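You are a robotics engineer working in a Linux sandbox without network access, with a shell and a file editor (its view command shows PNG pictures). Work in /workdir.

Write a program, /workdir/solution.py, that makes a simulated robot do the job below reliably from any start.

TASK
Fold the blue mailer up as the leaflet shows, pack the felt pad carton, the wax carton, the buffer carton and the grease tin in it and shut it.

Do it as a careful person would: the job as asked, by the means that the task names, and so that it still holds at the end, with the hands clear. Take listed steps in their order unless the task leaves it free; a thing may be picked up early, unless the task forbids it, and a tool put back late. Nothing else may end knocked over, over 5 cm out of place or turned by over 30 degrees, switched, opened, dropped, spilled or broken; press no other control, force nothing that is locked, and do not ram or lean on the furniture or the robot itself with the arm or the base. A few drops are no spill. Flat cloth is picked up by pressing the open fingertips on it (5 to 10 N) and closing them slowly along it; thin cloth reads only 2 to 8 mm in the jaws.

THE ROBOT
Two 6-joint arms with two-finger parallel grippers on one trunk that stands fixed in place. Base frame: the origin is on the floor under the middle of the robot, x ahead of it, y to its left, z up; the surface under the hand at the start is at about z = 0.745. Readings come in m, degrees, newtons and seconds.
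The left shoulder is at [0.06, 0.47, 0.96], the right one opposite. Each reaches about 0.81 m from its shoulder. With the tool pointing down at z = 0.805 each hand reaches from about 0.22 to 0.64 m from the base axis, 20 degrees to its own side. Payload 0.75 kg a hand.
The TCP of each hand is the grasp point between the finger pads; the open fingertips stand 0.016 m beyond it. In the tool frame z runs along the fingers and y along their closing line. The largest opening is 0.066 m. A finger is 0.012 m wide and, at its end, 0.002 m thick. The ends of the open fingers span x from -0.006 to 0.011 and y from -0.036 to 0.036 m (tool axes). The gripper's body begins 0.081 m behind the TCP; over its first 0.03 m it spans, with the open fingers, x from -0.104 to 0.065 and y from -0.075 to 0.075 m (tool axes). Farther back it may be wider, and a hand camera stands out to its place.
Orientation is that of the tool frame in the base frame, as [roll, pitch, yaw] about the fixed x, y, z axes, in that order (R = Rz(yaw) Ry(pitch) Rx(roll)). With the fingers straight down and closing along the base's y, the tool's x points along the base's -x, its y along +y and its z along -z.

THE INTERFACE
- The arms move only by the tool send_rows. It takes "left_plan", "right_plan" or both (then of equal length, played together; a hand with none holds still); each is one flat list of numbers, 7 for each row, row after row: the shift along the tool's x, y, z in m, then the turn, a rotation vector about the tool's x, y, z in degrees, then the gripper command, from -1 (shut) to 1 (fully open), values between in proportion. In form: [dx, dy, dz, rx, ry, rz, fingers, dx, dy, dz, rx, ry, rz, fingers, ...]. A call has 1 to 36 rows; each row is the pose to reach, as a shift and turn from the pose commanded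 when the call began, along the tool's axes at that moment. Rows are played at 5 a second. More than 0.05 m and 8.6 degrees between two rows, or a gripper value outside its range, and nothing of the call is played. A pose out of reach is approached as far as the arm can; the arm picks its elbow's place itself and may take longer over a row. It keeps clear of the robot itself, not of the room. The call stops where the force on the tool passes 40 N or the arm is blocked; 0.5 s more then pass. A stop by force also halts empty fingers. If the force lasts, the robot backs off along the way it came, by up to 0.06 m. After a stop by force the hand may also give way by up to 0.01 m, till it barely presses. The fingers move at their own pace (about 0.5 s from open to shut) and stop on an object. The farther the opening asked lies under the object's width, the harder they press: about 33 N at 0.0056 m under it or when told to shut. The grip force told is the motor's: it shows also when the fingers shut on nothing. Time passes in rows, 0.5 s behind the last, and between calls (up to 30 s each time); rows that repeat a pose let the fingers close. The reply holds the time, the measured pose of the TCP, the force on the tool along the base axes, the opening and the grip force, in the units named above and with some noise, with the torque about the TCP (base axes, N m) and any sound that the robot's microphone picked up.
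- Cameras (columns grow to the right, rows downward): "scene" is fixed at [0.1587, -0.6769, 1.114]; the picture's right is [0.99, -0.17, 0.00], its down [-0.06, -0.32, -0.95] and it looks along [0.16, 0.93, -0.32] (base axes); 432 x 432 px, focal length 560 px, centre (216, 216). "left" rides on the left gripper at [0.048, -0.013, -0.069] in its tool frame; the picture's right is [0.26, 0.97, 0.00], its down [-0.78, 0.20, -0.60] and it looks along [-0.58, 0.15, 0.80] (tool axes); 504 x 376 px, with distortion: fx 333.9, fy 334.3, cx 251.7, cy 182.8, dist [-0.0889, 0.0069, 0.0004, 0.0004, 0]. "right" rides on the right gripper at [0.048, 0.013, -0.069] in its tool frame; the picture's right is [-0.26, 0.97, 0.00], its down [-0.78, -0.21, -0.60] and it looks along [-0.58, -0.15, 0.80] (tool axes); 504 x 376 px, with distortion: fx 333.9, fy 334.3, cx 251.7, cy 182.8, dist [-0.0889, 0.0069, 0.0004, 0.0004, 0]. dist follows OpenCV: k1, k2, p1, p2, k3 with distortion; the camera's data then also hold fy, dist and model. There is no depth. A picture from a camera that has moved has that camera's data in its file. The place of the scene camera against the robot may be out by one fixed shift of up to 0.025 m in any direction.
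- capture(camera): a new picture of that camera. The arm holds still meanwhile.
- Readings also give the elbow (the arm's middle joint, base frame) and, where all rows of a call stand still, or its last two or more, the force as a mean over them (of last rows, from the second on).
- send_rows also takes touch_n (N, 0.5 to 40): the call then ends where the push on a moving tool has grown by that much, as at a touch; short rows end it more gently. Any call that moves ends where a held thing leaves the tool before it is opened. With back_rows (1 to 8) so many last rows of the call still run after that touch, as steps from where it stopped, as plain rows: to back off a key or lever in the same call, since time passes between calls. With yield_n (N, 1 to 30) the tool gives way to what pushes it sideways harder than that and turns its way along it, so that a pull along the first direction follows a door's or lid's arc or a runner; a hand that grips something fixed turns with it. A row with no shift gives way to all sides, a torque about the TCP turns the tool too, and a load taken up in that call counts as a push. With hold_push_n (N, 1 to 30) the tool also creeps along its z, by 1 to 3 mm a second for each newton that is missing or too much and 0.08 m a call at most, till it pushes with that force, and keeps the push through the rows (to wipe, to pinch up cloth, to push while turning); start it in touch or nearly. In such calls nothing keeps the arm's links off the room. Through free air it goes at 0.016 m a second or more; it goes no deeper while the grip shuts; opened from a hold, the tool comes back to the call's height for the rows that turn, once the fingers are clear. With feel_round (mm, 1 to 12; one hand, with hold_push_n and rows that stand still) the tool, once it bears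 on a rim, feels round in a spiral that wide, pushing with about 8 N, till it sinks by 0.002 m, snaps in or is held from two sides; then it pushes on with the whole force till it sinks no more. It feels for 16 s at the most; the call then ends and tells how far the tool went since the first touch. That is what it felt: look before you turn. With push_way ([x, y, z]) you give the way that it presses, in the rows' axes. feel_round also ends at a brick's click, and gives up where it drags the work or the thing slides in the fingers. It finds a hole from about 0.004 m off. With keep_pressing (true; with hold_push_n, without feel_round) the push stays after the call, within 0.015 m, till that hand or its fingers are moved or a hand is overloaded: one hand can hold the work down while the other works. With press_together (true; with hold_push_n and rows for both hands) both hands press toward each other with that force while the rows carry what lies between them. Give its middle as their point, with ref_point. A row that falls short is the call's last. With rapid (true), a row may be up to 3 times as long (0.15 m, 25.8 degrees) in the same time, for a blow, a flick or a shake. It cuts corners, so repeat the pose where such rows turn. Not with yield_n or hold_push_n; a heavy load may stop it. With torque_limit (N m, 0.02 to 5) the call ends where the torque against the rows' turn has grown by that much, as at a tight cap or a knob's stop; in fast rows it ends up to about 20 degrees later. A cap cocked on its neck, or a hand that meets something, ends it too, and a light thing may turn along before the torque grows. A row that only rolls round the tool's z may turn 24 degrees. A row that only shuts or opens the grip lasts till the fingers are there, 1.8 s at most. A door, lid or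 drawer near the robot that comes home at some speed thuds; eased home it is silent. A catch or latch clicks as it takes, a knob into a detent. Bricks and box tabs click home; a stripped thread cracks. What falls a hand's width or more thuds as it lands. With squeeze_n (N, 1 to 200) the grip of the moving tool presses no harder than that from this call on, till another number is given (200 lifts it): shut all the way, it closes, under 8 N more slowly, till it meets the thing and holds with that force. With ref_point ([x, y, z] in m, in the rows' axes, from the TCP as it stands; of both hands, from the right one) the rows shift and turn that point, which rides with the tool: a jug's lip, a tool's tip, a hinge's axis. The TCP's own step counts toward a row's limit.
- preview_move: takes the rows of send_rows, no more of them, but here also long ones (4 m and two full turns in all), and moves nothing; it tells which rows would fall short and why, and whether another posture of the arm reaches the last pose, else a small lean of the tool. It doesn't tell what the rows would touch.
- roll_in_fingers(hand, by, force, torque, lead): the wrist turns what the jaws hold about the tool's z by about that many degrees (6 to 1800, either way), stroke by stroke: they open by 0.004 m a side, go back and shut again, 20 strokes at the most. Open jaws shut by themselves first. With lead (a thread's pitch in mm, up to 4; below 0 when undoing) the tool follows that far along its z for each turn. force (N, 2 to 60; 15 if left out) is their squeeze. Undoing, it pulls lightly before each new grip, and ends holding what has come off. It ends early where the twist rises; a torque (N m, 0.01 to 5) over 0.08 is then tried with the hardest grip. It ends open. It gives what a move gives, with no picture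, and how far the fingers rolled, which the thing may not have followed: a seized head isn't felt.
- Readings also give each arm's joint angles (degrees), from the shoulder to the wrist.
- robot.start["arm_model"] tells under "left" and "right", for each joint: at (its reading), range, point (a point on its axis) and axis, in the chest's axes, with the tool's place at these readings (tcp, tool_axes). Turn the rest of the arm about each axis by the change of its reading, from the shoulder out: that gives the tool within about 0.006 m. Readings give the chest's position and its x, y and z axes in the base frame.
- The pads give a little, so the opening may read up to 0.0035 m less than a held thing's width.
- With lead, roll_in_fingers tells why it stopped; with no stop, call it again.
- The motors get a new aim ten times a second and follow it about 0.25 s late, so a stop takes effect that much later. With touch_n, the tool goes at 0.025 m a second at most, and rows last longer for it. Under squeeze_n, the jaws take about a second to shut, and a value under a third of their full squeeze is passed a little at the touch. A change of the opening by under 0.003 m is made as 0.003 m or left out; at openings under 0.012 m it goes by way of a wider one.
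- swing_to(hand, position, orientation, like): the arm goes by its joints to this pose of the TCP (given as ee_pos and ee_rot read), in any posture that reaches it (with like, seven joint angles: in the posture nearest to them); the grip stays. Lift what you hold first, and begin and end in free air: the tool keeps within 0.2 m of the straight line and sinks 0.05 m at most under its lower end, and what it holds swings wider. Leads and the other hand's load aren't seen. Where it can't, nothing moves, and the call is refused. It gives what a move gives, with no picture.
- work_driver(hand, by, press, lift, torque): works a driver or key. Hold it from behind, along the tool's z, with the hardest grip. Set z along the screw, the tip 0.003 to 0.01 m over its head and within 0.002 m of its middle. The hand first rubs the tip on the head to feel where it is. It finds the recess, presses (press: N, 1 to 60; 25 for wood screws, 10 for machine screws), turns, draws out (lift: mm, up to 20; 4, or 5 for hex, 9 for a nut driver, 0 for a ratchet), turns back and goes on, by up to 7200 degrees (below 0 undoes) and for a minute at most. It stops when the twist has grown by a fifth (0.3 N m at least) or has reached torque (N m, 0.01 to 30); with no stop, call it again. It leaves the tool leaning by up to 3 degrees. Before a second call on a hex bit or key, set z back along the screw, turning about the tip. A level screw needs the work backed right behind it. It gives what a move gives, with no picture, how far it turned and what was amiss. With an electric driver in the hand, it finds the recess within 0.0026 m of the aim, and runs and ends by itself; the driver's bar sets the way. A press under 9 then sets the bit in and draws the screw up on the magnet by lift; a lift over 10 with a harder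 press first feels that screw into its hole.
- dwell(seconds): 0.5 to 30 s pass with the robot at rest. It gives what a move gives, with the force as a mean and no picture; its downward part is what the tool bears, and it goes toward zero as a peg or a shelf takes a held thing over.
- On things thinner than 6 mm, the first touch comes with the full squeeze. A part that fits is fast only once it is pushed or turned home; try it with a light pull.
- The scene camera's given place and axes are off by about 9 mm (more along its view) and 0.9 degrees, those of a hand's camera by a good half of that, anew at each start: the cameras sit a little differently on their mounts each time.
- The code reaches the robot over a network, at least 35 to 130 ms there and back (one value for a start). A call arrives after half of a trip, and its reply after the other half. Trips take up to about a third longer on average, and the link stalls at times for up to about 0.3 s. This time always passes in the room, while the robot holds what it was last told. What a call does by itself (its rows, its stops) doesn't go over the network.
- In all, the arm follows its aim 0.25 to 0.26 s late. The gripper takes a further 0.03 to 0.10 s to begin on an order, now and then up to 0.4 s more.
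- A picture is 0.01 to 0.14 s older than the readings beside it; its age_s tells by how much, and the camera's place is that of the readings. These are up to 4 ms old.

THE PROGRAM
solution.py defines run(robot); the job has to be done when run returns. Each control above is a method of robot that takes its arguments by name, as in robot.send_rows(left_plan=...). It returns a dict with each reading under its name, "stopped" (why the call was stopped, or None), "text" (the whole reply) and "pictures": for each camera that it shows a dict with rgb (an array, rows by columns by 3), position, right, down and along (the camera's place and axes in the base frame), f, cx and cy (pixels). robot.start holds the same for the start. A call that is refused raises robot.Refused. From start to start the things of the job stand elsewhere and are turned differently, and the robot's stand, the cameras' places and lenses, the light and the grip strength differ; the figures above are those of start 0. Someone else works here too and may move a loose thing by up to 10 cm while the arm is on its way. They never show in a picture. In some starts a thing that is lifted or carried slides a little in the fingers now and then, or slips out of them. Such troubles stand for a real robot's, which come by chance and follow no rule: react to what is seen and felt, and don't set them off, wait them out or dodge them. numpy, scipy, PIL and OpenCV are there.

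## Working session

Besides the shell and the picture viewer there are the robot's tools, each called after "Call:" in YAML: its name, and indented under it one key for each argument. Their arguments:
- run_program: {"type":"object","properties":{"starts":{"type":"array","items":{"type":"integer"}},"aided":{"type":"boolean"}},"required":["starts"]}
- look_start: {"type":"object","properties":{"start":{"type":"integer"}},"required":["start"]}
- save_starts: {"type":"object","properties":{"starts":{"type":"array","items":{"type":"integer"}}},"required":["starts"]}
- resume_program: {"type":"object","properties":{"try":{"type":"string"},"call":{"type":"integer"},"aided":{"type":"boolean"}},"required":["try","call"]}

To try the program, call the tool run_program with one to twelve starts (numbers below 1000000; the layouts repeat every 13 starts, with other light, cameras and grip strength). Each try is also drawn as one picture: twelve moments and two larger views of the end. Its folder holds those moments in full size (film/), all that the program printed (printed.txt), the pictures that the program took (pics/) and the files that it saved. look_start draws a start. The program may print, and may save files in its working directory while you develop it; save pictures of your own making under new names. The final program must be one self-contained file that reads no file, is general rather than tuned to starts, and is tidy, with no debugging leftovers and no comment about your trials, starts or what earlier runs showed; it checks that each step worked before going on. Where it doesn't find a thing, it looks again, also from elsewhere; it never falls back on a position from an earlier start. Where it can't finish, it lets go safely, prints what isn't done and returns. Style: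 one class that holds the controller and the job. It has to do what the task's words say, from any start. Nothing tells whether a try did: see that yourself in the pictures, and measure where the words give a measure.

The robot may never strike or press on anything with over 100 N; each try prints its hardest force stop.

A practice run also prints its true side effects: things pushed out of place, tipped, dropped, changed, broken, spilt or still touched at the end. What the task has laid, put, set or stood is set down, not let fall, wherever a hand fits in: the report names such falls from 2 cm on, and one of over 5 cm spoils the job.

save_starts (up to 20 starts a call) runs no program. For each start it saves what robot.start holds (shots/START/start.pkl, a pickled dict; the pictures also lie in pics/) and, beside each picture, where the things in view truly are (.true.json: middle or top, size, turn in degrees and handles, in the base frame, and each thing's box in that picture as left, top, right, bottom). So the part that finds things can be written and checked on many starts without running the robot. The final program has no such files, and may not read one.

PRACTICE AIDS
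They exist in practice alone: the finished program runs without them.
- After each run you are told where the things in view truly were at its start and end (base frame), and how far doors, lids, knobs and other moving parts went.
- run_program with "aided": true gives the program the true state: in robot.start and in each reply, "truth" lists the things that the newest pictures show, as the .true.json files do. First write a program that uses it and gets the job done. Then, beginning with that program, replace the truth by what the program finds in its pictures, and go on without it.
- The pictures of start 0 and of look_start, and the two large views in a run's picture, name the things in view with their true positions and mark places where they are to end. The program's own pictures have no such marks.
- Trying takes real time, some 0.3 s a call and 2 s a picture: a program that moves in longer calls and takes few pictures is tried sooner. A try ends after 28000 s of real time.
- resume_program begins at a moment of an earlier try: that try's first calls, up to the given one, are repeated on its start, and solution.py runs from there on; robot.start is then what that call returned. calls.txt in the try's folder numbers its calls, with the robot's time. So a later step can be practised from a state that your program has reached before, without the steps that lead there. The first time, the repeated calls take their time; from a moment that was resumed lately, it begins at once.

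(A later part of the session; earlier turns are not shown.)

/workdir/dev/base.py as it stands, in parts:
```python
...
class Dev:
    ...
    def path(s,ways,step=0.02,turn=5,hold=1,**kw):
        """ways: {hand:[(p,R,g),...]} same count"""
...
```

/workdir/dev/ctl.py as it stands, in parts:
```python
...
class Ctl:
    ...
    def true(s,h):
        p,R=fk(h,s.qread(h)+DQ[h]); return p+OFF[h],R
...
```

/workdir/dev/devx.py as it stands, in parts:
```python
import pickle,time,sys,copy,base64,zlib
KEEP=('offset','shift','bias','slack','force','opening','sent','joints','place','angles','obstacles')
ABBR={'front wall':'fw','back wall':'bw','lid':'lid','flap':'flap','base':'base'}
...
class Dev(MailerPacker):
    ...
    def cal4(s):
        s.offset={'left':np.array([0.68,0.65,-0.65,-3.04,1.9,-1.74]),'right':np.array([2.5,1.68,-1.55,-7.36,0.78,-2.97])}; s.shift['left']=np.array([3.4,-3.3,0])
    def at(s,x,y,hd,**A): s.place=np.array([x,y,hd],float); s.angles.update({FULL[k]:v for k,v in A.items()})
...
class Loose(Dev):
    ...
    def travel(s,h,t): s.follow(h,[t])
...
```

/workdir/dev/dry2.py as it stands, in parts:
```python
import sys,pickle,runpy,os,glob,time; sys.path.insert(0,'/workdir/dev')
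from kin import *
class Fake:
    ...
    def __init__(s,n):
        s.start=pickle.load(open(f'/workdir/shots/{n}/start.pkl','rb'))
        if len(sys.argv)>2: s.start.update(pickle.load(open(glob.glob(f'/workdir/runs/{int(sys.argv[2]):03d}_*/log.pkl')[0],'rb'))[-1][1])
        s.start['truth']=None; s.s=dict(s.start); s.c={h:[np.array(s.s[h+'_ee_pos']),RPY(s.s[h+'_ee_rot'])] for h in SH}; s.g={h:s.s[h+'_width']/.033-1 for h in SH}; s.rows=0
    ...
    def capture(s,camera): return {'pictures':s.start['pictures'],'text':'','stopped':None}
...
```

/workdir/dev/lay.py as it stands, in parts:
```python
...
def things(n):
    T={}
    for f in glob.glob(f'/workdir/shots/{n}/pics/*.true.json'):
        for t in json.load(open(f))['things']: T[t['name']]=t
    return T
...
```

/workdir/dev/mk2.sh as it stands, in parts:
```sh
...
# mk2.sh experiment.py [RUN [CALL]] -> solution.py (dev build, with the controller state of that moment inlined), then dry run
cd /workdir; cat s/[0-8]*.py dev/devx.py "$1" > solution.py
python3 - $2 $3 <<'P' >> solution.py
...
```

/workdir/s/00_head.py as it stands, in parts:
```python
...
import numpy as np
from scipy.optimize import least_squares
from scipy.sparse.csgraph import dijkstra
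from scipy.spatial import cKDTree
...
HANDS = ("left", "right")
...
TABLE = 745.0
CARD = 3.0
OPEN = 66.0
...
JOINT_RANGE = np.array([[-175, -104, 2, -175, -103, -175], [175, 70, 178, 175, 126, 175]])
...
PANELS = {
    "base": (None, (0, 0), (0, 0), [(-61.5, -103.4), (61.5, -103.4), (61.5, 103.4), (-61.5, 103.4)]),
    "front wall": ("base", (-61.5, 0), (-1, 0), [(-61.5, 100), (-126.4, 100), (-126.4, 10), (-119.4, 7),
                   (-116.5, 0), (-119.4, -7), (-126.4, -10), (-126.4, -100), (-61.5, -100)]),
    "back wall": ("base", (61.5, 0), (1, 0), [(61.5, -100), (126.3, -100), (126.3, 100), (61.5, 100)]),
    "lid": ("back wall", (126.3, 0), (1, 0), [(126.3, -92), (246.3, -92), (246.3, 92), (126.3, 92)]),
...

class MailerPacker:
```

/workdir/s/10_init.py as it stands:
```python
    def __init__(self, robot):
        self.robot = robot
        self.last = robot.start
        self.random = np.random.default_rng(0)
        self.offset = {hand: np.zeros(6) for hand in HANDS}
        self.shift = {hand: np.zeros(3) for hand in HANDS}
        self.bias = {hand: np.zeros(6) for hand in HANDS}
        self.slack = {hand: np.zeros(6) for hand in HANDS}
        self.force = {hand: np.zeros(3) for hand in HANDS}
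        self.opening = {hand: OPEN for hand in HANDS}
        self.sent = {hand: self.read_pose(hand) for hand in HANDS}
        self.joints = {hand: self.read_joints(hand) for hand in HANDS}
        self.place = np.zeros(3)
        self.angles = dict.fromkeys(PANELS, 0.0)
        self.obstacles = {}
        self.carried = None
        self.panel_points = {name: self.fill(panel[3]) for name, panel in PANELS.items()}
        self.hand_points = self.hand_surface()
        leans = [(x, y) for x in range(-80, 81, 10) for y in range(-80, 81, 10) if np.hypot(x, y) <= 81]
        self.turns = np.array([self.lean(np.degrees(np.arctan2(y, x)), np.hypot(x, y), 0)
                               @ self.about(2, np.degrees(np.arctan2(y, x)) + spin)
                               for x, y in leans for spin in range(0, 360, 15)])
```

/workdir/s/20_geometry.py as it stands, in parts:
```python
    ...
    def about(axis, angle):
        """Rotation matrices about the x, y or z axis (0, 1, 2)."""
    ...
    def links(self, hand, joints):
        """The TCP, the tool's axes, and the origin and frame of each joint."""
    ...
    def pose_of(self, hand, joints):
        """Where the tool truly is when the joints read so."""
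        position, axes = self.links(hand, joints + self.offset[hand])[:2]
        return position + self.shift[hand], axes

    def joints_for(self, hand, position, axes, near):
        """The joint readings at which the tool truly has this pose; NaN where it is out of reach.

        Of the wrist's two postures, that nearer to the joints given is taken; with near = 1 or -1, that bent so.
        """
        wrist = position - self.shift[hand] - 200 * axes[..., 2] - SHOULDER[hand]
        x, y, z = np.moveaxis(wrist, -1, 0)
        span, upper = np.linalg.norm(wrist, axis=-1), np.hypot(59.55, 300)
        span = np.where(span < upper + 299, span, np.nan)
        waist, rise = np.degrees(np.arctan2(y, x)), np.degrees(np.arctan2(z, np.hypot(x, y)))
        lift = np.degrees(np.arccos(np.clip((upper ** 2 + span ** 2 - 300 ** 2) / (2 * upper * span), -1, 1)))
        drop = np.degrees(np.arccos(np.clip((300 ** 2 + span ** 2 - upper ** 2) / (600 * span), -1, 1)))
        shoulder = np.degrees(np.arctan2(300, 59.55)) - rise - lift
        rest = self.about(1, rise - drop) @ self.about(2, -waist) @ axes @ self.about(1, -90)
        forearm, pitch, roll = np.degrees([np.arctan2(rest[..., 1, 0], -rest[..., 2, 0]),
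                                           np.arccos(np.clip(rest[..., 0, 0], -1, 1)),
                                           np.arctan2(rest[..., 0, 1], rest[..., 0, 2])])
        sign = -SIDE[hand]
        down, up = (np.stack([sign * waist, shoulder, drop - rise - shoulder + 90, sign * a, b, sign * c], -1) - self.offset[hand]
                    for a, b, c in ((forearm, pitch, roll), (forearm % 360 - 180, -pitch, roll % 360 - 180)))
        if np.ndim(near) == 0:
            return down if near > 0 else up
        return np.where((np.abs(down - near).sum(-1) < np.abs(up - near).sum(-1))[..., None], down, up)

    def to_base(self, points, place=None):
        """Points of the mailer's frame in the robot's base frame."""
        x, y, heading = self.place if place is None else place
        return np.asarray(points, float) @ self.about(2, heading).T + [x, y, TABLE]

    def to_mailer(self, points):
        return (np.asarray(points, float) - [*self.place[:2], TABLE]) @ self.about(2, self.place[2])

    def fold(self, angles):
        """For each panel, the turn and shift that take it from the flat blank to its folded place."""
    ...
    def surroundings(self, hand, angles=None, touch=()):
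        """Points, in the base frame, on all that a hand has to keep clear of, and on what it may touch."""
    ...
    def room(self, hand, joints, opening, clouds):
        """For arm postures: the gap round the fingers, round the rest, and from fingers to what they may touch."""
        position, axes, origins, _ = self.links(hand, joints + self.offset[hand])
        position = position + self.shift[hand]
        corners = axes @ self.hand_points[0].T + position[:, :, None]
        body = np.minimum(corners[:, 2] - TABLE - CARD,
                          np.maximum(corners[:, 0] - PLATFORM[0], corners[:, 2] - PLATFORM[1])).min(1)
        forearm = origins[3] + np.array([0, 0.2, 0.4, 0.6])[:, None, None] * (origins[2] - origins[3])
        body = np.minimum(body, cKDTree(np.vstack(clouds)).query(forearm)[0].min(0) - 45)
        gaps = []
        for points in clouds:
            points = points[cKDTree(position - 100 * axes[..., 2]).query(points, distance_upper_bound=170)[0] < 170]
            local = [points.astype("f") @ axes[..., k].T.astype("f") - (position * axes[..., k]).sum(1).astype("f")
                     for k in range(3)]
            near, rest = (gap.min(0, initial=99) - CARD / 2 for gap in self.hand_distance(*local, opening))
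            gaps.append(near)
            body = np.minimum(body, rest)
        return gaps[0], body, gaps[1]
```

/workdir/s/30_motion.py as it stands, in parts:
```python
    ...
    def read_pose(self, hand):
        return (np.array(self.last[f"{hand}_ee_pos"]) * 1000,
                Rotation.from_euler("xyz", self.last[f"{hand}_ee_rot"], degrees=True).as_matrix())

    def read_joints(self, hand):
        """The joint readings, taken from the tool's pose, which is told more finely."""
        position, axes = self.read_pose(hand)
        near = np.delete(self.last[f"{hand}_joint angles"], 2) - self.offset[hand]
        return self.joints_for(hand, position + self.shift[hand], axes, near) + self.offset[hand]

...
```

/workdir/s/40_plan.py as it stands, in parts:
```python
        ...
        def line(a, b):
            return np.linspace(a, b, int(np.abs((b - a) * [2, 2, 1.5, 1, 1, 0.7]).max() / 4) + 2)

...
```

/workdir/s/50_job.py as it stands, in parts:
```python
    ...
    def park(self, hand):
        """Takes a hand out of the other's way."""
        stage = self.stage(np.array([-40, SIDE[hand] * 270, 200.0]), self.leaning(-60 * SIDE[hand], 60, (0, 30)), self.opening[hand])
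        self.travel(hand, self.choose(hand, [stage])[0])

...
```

View /tmp/a.png

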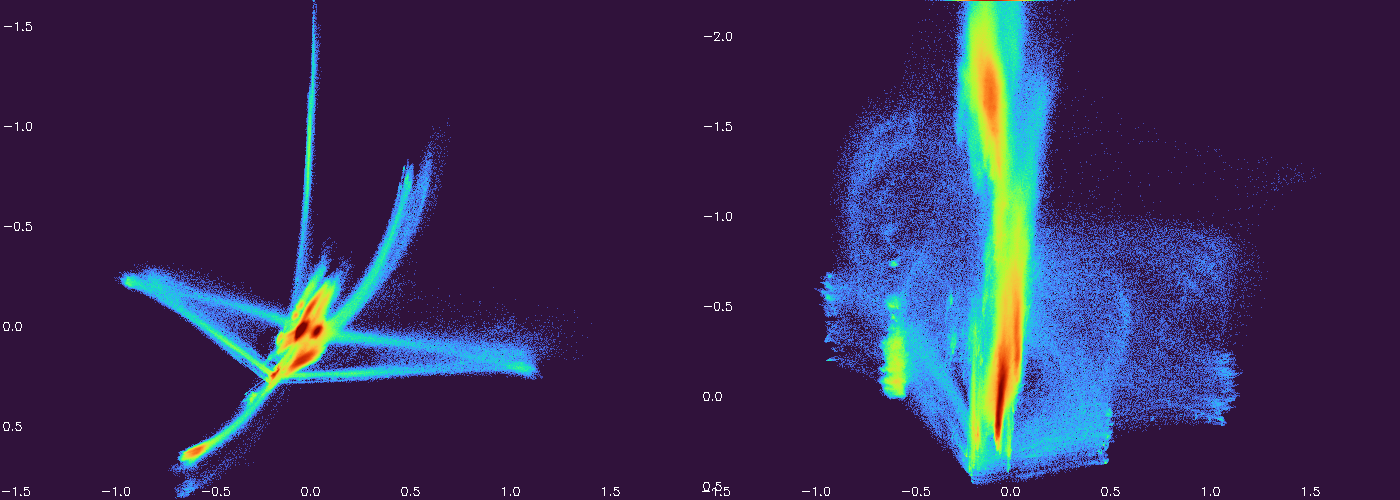

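```bash
cd /workdir; python3 - <<'E'
s=open('s/00_head.py').read()
s=s.replace('''

class MailerPacker:''','''
# Two strips that cover the seams of the flat blank, so that it counts as one sheet.
STRIPS = [[(-55, -238), (55, -238), (55, 238), (-55, 238)], [(-116, -86), (285, -86), (285, 86), (-116, 86)]]

# The goods in packing order: length, width, and hue as a direction from the table's colour.
GOODS = {"felt pad carton": (70, 42, 194), "wax carton": (85, 26, 8), "buffer carton": (55, 40, -52),
         "grease tin": (41, 41, -88)}
GOODS_HEIGHT = 18.0
BOARD = (280, 150, 9.0)
TABLE_TINT = np.array([1.13, 1, 0.76])


class MailerPacker:''')
s=s.replace('''[(-61.5, 100), (-126.4, 100), (-126.4, 10), (-119.4, 7),
                   (-116.5, 0), (-119.4, -7), (-126.4, -10), (-126.4, -100), (-61.5, -100)]),''','''[(-61.5, 100), (-126.4, 100), (-126.4, -100), (-61.5, -100)]),''')
s=s.replace('from scipy.optimize import least_squares\n','')
open('s/00_head.py','w').write(s)
s=open('s/10_init.py').read()
s=s.replace('''        self.shift = {hand: np.zeros(3) for hand in HANDS}
''','''        self.mount = {camera: np.zeros(6) for camera in (*HANDS, "scene")}
        self.balance = {}
''').replace('''        self.carried = None
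''','''        self.carried = None
        self.goods = {}
        self.board = np.zeros(3)
        self.eye = {hand: self.view(hand, robot.start["pictures"][hand])["pose"] for hand in HANDS}
''')
open('s/10_init.py','w').write(s)
s=open('s/20_geometry.py').read()
s=s.replace('''        position, axes = self.links(hand, joints + self.offset[hand])[:2]
        return position + self.shift[hand], axes
''','''        return self.links(hand, joints + self.offset[hand])[:2]
''').replace('position - self.shift[hand] - 200','position - 200').replace('        position = position + self.shift[hand]\n','')
open('s/20_geometry.py','w').write(s)
s=open('s/30_motion.py').read()
s=s.replace('position + self.shift[hand], axes, near','position, axes, near')
open('s/30_motion.py','w').write(s)
s=open('dev/devx.py').read()
s=s.replace("'shift',","'mount','balance','goods','board','home','steps',").replace("; s.shift['left']=np.array([3.4,-3.3,0])","")
open('dev/devx.py','w').write(s)
E
cat > s/45_vision.py <<'E'
    # ---- seeing ----

    def view(self, camera, data=None):
        """A picture with its lens, and its camera's given pose: in the tool's frame for a camera on a hand."""
        data = data or self.robot.capture(camera=camera)["pictures"][camera]
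        position, axes = np.array(data["position"]) * 1000, np.c_[data["right"], data["down"], data["along"]]
        if camera in HANDS:
            origin, frame = self.read_pose(camera)
            position, axes = (position - origin) @ frame, frame.T @ axes
        rgb = cv2.GaussianBlur(data["rgb"].astype("f"), (0, 0), 1.0)
        if camera not in self.balance:
            self.find_balance(camera, rgb)
        return dict(camera=camera, pose=(position, axes), joints=self.read_joints(camera) if camera in HANDS else None,
                    rgb=rgb * self.balance.get(camera, np.float32(1)), dist=np.array(data.get("dist", [0.0] * 5)),
                    lens=np.array([[data["f"], 0, data["cx"]], [0, data.get("fy", data["f"]), data["cy"]], [0, 0, 1]]))

    @staticmethod
    def grow(mask, by):
        """A mask widened by so many pixels, or narrowed where that is below 0."""
        disc = cv2.getStructuringElement(cv2.MORPH_ELLIPSE, (2 * abs(by) + 1,) * 2)
        return (cv2.dilate if by > 0 else cv2.erode)(mask.astype(np.uint8), disc) > 0

    @staticmethod
    def largest(mask):
        _, labels, stats, _ = cv2.connectedComponentsWithStats(mask.astype(np.uint8))
        return mask & (labels == 1 + np.argmax(np.r_[stats[1:, cv2.CC_STAT_AREA], 0]))

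    def find_balance(self, camera, rgb):
        """Finds a camera's white balance from the table round the blank, if the picture shows enough of it."""
        bright, coolness = rgb.max(2) > 70, np.log((rgb[..., 2] + 4) / (rgb[..., 0] + 4))
        wood = np.percentile(coolness[bright], 15)
        blank = self.largest(bright & (coolness > wood + 0.95))
        table = self.grow(blank, 20) & ~self.grow(blank, 5) & bright & (coolness < wood + 0.3)
        if blank.sum() > 2500 and table.sum() > 800:
            colour = np.median(rgb[table], 0)
            self.balance[camera] = (TABLE_TINT * colour[1] / colour).astype("f")

    def camera_pose(self, view):
        position, axes = view["pose"]
        error = self.mount[view["camera"]]
        position, axes = position + error[:3], axes @ Rotation.from_rotvec(error[3:], degrees=True).as_matrix()
        if view["joints"] is None:
            return position, axes
        origin, frame = self.pose_of(view["camera"], view["joints"])
        return origin + frame @ position, frame @ axes

    def rays(self, view, mask, most=None):
        """The directions, in the camera's frame, of the pixels of a mask, or of a sample of them."""
        pixels = np.argwhere(mask)[:, ::-1].astype(float)
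        pixels = np.vstack([self.random.permutation(pixels)[:most], [0, 0]])
        rays = np.c_[cv2.undistortPoints(pixels[:, None], view["lens"], view["dist"])[:, 0], np.ones(len(pixels))][:-1]
        return rays / np.linalg.norm(rays, axis=1)[:, None]

    def land(self, view, rays, height):
        """Where rays meet the level plane at a height over the table."""
        position, axes = self.camera_pose(view)
        rays = rays @ axes.T
        return position[:2] + rays[:, :2] * ((TABLE + height - position[2]) / np.minimum(rays[:, 2], -1e-3))[:, None]

    def sort_pixels(self, view):
        """Masks of the blue card, of bare wood, and of the pixels near anything else, such as the robot."""
        red, _, blue = np.moveaxis(view["rgb"], 2, 0)
        card, wood = blue - 1.5 * red > 10, (red - 1.2 * blue > 6) & (red > 65)
        return card, wood, self.grow(self.grow(~card & ~wood, -3), 7)

    def sample_mailer(self, view, flat=False):
        """Adds to a picture the rays by which it judges a model: on edges, on the card, and beside the card."""
        card, wood, foreign = self.sort_pixels(view)
        red, _, blue = np.moveaxis(view["rgb"], 2, 0)
        layers = np.dstack([(blue - red) / 2 + 128, 0 * red if flat else 70 * np.log(blue / 8 + 1)])
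        edges = cv2.Canny(layers.clip(0, 255).astype(np.uint8), 20, 40, L2gradient=True) > 0
        edges &= self.grow(card, 3) & ~foreign & (self.grow(wood, 3) | (not flat))
        edges[:3] = edges[-3:] = edges[:, :3] = edges[:, -3:] = False
        beside = self.grow(self.grow(wood, -4) & self.grow(card, 45), 2)
        view["rays"] = [self.rays(view, mask, most) for mask, most in ((edges, 600), (self.grow(card, -2), 300), (beside, 300))]
        return view

    def mailer_faces(self, view, flat=False):
        """The corners, in the base frame, of that face of each panel which is turned to a camera."""
        if flat:
            return [self.to_base(np.c_[outline, [CARD] * len(outline)]) for outline in [*self.outlines.values(), *STRIPS]]
        eye, faces = self.to_mailer(self.camera_pose(view)[0]), []
        for name, (turn, shift) in self.fold(self.angles).items():
            height = CARD * ((eye - shift) @ turn[:, 2] > CARD / 2)
            faces.append(self.outlines[name] @ turn[:, :2].T + height * turn[:, 2] + shift)
        return np.split(self.to_base(np.vstack(faces)), np.cumsum([len(face) for face in faces])[:-1])

    def misfit(self, view, faces, solid=False):
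        """By how many pixels each of a picture's rays is at odds with convex faces; if solid, with their outline."""
        position, axes = self.camera_pose(view)
        corners = (np.vstack(faces) - position) @ axes
        counts = np.array([len(face) for face in faces])
        first = np.cumsum(counts) - counts
        following = np.arange(len(corners)) + 1
        following[first + counts - 1] = first
        normals = np.cross(corners[first + 1] - corners[first], corners[first + 2] - corners[first])
        heights = (normals * corners[first]).sum(1)
        sides = np.cross(corners[following], corners) * np.repeat(np.sign(heights), counts)[:, None]
        sides *= view["lens"][0, 0] / np.linalg.norm(sides, axis=1)[:, None]
        edge, inside, outside = (np.maximum.reduceat(sides @ rays.T, first) for rays in view["rays"])
        if solid:
            edge = edge.min(0)
        else:
            depth = np.abs(heights[:, None] / (normals @ view["rays"][0].T + 1e-9))
            cover = np.where(edge < -1.5, depth, np.inf).min(0)
            edge = np.where(depth < cover + 8, edge, 99)
            edge = np.take_along_axis(edge, np.abs(edge).argmin(0)[None], 0)[0]
        return np.r_[edge, np.maximum(inside.min(0), 0), np.maximum(-outside.min(0), 0)]

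    def mailer_misfit(self, views, flat=False):
        return np.concatenate([self.misfit(view, self.mailer_faces(view, flat), flat) for view in views])

    @staticmethod
    def fit(knobs, residuals, scales):
        """Robust least squares over knobs (holder, key, expected value, spread), with ever stricter tolerances."""
        expected, spread = np.array([knob[2:] for knob in knobs]).T
        for scale in scales:
            base, slopes = residuals(), []
            for holder, key, _, _ in knobs:
                holder[key] += 0.01
                slopes.append(np.clip((residuals() - base) / 0.01, -30, 30))
                holder[key] -= 0.01
            slopes = np.array(slopes)
            weighted = slopes / (1 + (base / scale) ** 2) ** 2 / (4 + scale ** 2)
            away = np.array([holder[key] for holder, key, _, _ in knobs]) - expected
            steps = np.linalg.solve(weighted @ slopes.T + np.diag(spread ** -2), -weighted @ base - away / spread ** 2)
            for (holder, key, _, _), step in zip(knobs, steps):
                holder[key] += step

    @staticmethod
    def discord(residuals, cap=5):
        """The share of rays that do not agree with a model."""
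        return np.minimum(np.abs(residuals) / cap, 1).mean() if len(residuals) else 1.0

    def camera_knobs(self, camera):
        if camera == "scene":
            return [(self.mount[camera], k, 0, 15 if k < 3 else 1) for k in range(6)]
        return ([(self.mount[camera], k, 0, 4 if k < 3 else 0.4) for k in range(6)]
                + [(self.offset[camera], k, 0, spread) for k, spread in enumerate((2, 2, 2, 4, 3, 4))])

    def place_knobs(self, place, spread=50):
        return [(place, k, place[k], spread) for k in range(3)]

    def find_blank(self, views):
        """Searches pictures for the flat blank, at any heading; tells whether it is there."""
        best, middle = (1.0, self.place), np.vstack(list(self.panel_points.values())).mean(0)
        for view in views:
            spots = self.land(view, self.rays(view, self.largest(self.sort_pixels(view)[0]), 500), CARD)
            for heading in range(-180, 180, 30) if len(spots) else ():
                self.place = np.r_[np.median(spots, 0) - (self.about(2, heading) @ middle)[:2], heading]
                self.fit(self.place_knobs(self.place, 200), lambda: self.mailer_misfit([view], True), (60, 40, 30, 20, 12, 8))
                best = min(best, (self.discord(self.mailer_misfit(views, True), 25), self.place), key=lambda pair: pair[0])
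        self.place = best[1]
        return best[0] < 0.5

    def lookouts(self, hand, point, distances, toward, spread=180, slants=(0, 45)):
        """A stage whose poses show a point of the mailer's frame clear of the fingers, seen toward a heading."""
        eye, lens = self.eye[hand]
        sight = lens @ [0, -0.2, 1] / np.hypot(0.2, 1)
        looks = self.turns @ sight
        slant = np.degrees(np.arccos(np.clip(-looks[:, 2], -1, 1)))
        aside = (np.degrees(np.arctan2(looks[:, 1], looks[:, 0])) - toward + 180) % 360 - 180
        turns = self.turns[(slant >= slants[0]) & (slant <= slants[1]) & (np.abs(aside) <= spread) & (self.turns[:, 2, 2] < -0.45)]
        points = np.vstack([point + turns @ ([2, 0, 16] - eye - distance * sight) for distance in distances])
        return self.stage(points, np.tile(turns, (len(distances), 1, 1)), OPEN)

    def calibrate(self, views, count=7):
        """Finds how the joints' readings and the cameras are off, from pictures of the flat blank."""
        for hand in HANDS:
            stage = self.lookouts(hand, np.array([30, -20 * (hand == "right"), 0.0]), (290, 360, 430), 0, slants=(0, 55))
            joints = self.joints_for(hand, stage["position"], stage["axes"], 1)
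            kept = np.flatnonzero(((joints > JOINT_RANGE[0] + 15) & (joints < JOINT_RANGE[1] - 15)).all(1)
                                  & (joints[:, 4] > 20) & (np.abs(joints[:, 3]) < 100))
            kept = self.random.permutation(kept)[:600]
            kept = kept[np.minimum(*self.room(hand, joints[kept], OPEN, self.surroundings(hand))[:2]) > 70]
            chosen = [self.joints[hand]]
            for _ in range(count):
                apart = np.linalg.norm((joints[kept, None] - chosen) * [2, 2, 2, 1, 1, 0.7], axis=-1).min(1)
                chosen.append(joints[kept[apart.argmax()]])
            for _ in range(count):
                nearest = 1 + np.argmin([np.abs(each - self.joints[hand]).max() for each in chosen[1:]])
                self.travel(hand, (None, None, OPEN, None, chosen.pop(nearest)))
                views.append(self.sample_mailer(self.view(hand), True))
                own = [view for view in views if view["camera"] == hand]
                self.fit(self.camera_knobs(hand), lambda: self.mailer_misfit(own, True), (40, 25, 15, 8, 4))
            self.park(hand)
        views.append(self.sample_mailer(self.view("scene"), True))
        knobs = self.place_knobs(self.place) + [knob for camera in self.mount for knob in self.camera_knobs(camera)]
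        self.fit(knobs, lambda: self.mailer_misfit(views, True), (30, 15, 8, 4, 2, 1.5, 1, 1, 1))

E
python3 - <<'E'
s=open('/workdir/s/10_init.py').read()
s=s.replace('''        self.panel_points =''','''        self.outlines = {name: np.array(panel[3], float) for name, panel in PANELS.items()}
        self.panel_points =''')
open('/workdir/s/10_init.py','w').write(s)
E
cat > dev/vis.py <<'E'
import sys,pickle,glob,time,json,runpy,numpy as np,cv2
sys.path.insert(0,'/workdir/dev')
src=''.join(open(f).read() for f in sorted(glob.glob('/workdir/s/[0-8]*.py')))+open('/workdir/dev/devx.py').read()+'\nSTATE=""\n'
exec(compile(src,'core','exec'),globals())
class Fake:
    def __init__(s,n): s.start=pickle.load(open(f'/workdir/shots/{n}/start.pkl','rb'))
def true_things(n):
    T={}
    for f in glob.glob(f'/workdir/shots/{n}/pics/*.true.json'):
        for t in json.load(open(f))['things']: T[t['name']]=t
    return T
def draw(s,v,faces,tag='',rays=True):
    im=np.ascontiguousarray(v['rgb'][...,::-1].clip(0,255).astype(np.uint8)); p,R=s.camera_pose(v)
    px=lambda c:cv2.projectPoints(np.ascontiguousarray(c),np.zeros(3),np.zeros(3),v['lens'],v['dist'])[0][:,0]
    if rays and 'rays' in v:
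        for r,c in zip(v['rays'],((0,255,255),(255,255,255),(0,120,0))):
            if len(r):
                for x,y in px(r): im[int(round(y))%im.shape[0],int(round(x))%im.shape[1]]=c
    for f in faces:
        c=(np.vstack([np.linspace(a,b,6) for a,b in zip(f,np.roll(f,-1,0))])-p)@R
        ok=(c[:,2]>10)&(np.hypot(c[:,0],c[:,1])<1.3*c[:,2]); q=px(c)
        for i in range(len(q)-1):
            if ok[i] and ok[i+1]: cv2.line(im,tuple(np.int32(q[i]*16)),tuple(np.int32(q[i+1]*16)),(0,0,255),1,cv2.LINE_AA,4)
    if im.shape[1]!=504: im=np.pad(cv2.resize(im,(376,376),interpolation=cv2.INTER_AREA),((0,0),(64,64),(0,0)))
    cv2.putText(im,tag,(4,18),0,.55,(0,255,255),2); return im
def sheet(ims,cols=4,scale=.8,out='/tmp/a.png'):
    ims=ims+[ims[0]*0]*(-len(ims)%cols); cv2.imwrite(out,cv2.resize(np.vstack([np.hstack(ims[r:r+cols]) for r in range(0,len(ims),cols)]),None,fx=scale,fy=scale,interpolation=cv2.INTER_AREA))
E
cat > /tmp/t1.py <<'E'
exec(open('/workdir/dev/vis.py').read())
ims=[]
for n in range(33):
    r=Fake(n); s=Dev(r); t=time.time()
    V=[s.sample_mailer(s.view(c,r.start['pictures'][c]),True) for c in ('left','scene')]
    ok=s.find_blank(V); m=true_things(n)['blue mailer']; e=s.place-[m['centre'][0]*1000,m['centre'][1]*1000,m['yaw']+90]
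    print(n,ok,e.round(),'%.2f'%s.discord(s.mailer_misfit(V,True),25),[len(v['rays'][0]) for v in V],{k[0]:v.round(2).tolist()[::2] for k,v in s.balance.items()},'%.1fs'%(time.time()-t))
    if n in(0,5,21,26): ims+=[draw(s,v,s.mailer_faces(v,True),str(n)) for v in V]
sheet(ims)
E
OMP_NUM_THREADS=1 python3 /tmp/t1.py 2>&1 | sed 's/\(\.[0-9][0-9]\)[0-9]*/\1/g'
```

```text
0 True [-3. 23. -0.] 0.10 [600, 568] {'l': [0.97, 0.94], 's': [0.97, 0.97]} 1.1s
1 True [ 19. -16.   0.] 0.12 [600, 600] {'l': [0.98, 1.00], 's': [0.93, 1.01]} 1.1s
2 True [24.  8. -3.] 0.08 [600, 503] {'l': [0.95, 1.0], 's': [0.99, 0.99]} 1.1s
3 True [-25.  -8.   8.] 0.21 [600, 600] {'l': [1.07, 0.92], 's': [0.95, 1.0]} 1.1s
4 True [ -7. -24.   3.] 0.09 [600, 522] {'l': [0.98, 0.97], 'r': [0.98, 0.97], 's': [1.0, 0.95]} 1.0s
5 True [ 15. -13.  -2.] 0.09 [600, 600] {'l': [1.34, 0.82], 's': [0.94, 1.02]} 1.1s
6 True [ 6. -7. -2.] 0.10 [600, 600] {'l': [0.93, 1.03], 'r': [0.94, 1.01], 's': [0.94, 1.02]} 1.0s
7 True [12. -3.  3.] 0.09 [600, 485] {'l': [0.97, 0.99], 's': [0.98, 1.02]} 1.1s
8 True [-26.  -6.   2.] 0.10 [600, 600] {'l': [0.95, 1.00], 's': [0.98, 0.98]} 1.1s
9 True [ 8. -3.  2.] 0.09 [600, 485] {'l': [0.92, 1.01], 'r': [0.95, 1.01], 's': [0.93, 1.00]} 1.1s
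10 True [ 12. -33.   1.] 0.19 [600, 501] {'l': [0.97, 1.0], 's': [0.98, 1.00]} 1.1s
11 True [ 12. -22.   9.] 0.17 [600, 600] {'l': [0.98, 0.98], 'r': [0.98, 1.00], 's': [0.94, 1.0]} 1.1s
12 True [ 25. -29.   1.] 0.14 [600, 600] {'l': [0.94, 1.04], 's': [0.93, 1.0]} 1.1s
13 True [ 32. -19.   1.] 0.16 [600, 600] {'l': [0.97, 1.01], 's': [0.95, 1.00]} 1.0s
14 True [-1. -8.  3.] 0.16 [600, 600] {'l': [0.99, 0.99], 's': [0.99, 1.0]} 1.1s
15 True [30.  3. -2.] 0.08 [600, 471] {'l': [0.95, 0.98], 'r': [0.95, 1.00], 's': [0.97, 0.99]} 1.1s
16 True [-14.  16.   2.] 0.10 [600, 498] {'l': [1.02, 0.94], 's': [0.98, 0.99]} 1.1s
17 True [-14. -27.   2.] 0.12 [600, 562] {'l': [0.94, 1.0], 's': [0.93, 1.01]} 1.1s
18 True [ 18. -13.  -2.] 0.12 [600, 565] {'l': [0.95, 1.01], 'r': [0.91, 1.09], 's': [0.94, 1.03]} 1.1s
19 True [19. 45.  0.] 0.19 [600, 600] {'l': [0.93, 1.01], 'r': [0.94, 0.97], 's': [0.91, 1.02]} 1.1s
20 True [ 5. -1.  2.] 0.10 [600, 600] {'l': [0.94, 0.97], 's': [0.98, 0.99]} 1.1s
21 True [-23.  -6.   4.] 0.15 [600, 589] {'l': [0.97, 1.0], 's': [1.19, 0.88]} 1.2s
22 True [-7. 13.  1.] 0.16 [600, 517] {'l': [1.02, 0.93], 'r': [0.97, 0.98], 's': [1.0, 0.98]} 1.1s
23 True [20. 19. -3.] 0.07 [600, 461] {'l': [1.00, 1.0], 's': [0.99, 0.99]} 1.1s
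24 True [ 14. -20.  10.] 0.21 [600, 600] {'l': [1.0, 1.0], 'r': [1.0, 0.98], 's': [1.03, 0.93]} 1.3s
25 True [-12. -10.   2.] 0.17 [600, 600] {'l': [0.94, 1.02], 'r': [0.95, 1.01], 's': [0.97, 1.0]} 1.1s
26 True [ 37. -21.  -1.] 0.20 [450, 577] {'l': [0.93, 1.02], 's': [1.0, 0.97]} 1.1s
27 True [  8. -21.   3.] 0.13 [600, 600] {'l': [0.93, 1.00], 'r': [0.97, 0.95], 's': [0.97, 1.0]} 1.1s
28 True [ 38.   6. -11.] 0.21 [600, 532] {'l': [0.94, 0.99], 'r': [0.95, 1.01], 's': [0.94, 1.01]} 1.1s
29 True [-17.  16.   1.] 0.09 [600, 562] {'l': [0.94, 0.95], 'r': [0.95, 1.0], 's': [0.95, 0.97]} 1.1s
30 True [  7. -19.  -0.] 0.13 [600, 600] {'l': [0.98, 1.00], 's': [0.98, 1.00]} 1.1s
31 True [ 25. -13.  -2.] 0.10 [600, 600] {'l': [0.95, 0.95], 's': [0.98, 0.97]} 1.1s
32 True [  3. -15.  -2.] 0.07 [600, 600] {'l': [0.98, 0.97], 'r': [0.97, 0.95], 's': [0.97, 0.95]} 1.1s
```

```bash
cd /workdir; ls; ls s dev; wc -l s/*
```

```text
dev
pics
runs
s
shots
solution.py
start0
dev:
base.py
cam.py
ctl.py
devx.py
dry.py
dry2.py
e1.py
e10.py
e11.py
e12.py
e13.py
e14.py
e15.py
e16.py
e17.py
e18.py
e19.py
e2.py
e20.py
e21.py
e22.py
e23.py
e24.py
e25.py
e26.py
e27.py
e28.py
e29.py
e3.py
e30.py
e31.py
e32.py
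e33.py
e34.py
e35.py
e36.py
e37.py
e38.py
e39.py
e4.py
e40.py
e41.py
e42.py
e5.py
e6.py
e7.py
e8.py
e9.py
errfit.py
g1.py
geo.py
kin.py
lay.py
mk.sh
mk2.sh
old_job_66.py
old_job_74.py
old_job_T.py
old_job_fork.py
old_job_splint.py
outline.py
outline2.py
p.sh
sheet.py
srch.py
sysid.py
true4.py
vis.py

s:
00_head.py
10_init.py
20_geometry.py
30_motion.py
40_plan.py
45_vision.py
50_job.py
   63 s/00_head.py
   28 s/10_init.py
  148 s/20_geometry.py
  117 s/30_motion.py
  117 s/40_plan.py
  190 s/45_vision.py
  362 s/50_job.py
 1025 total
```

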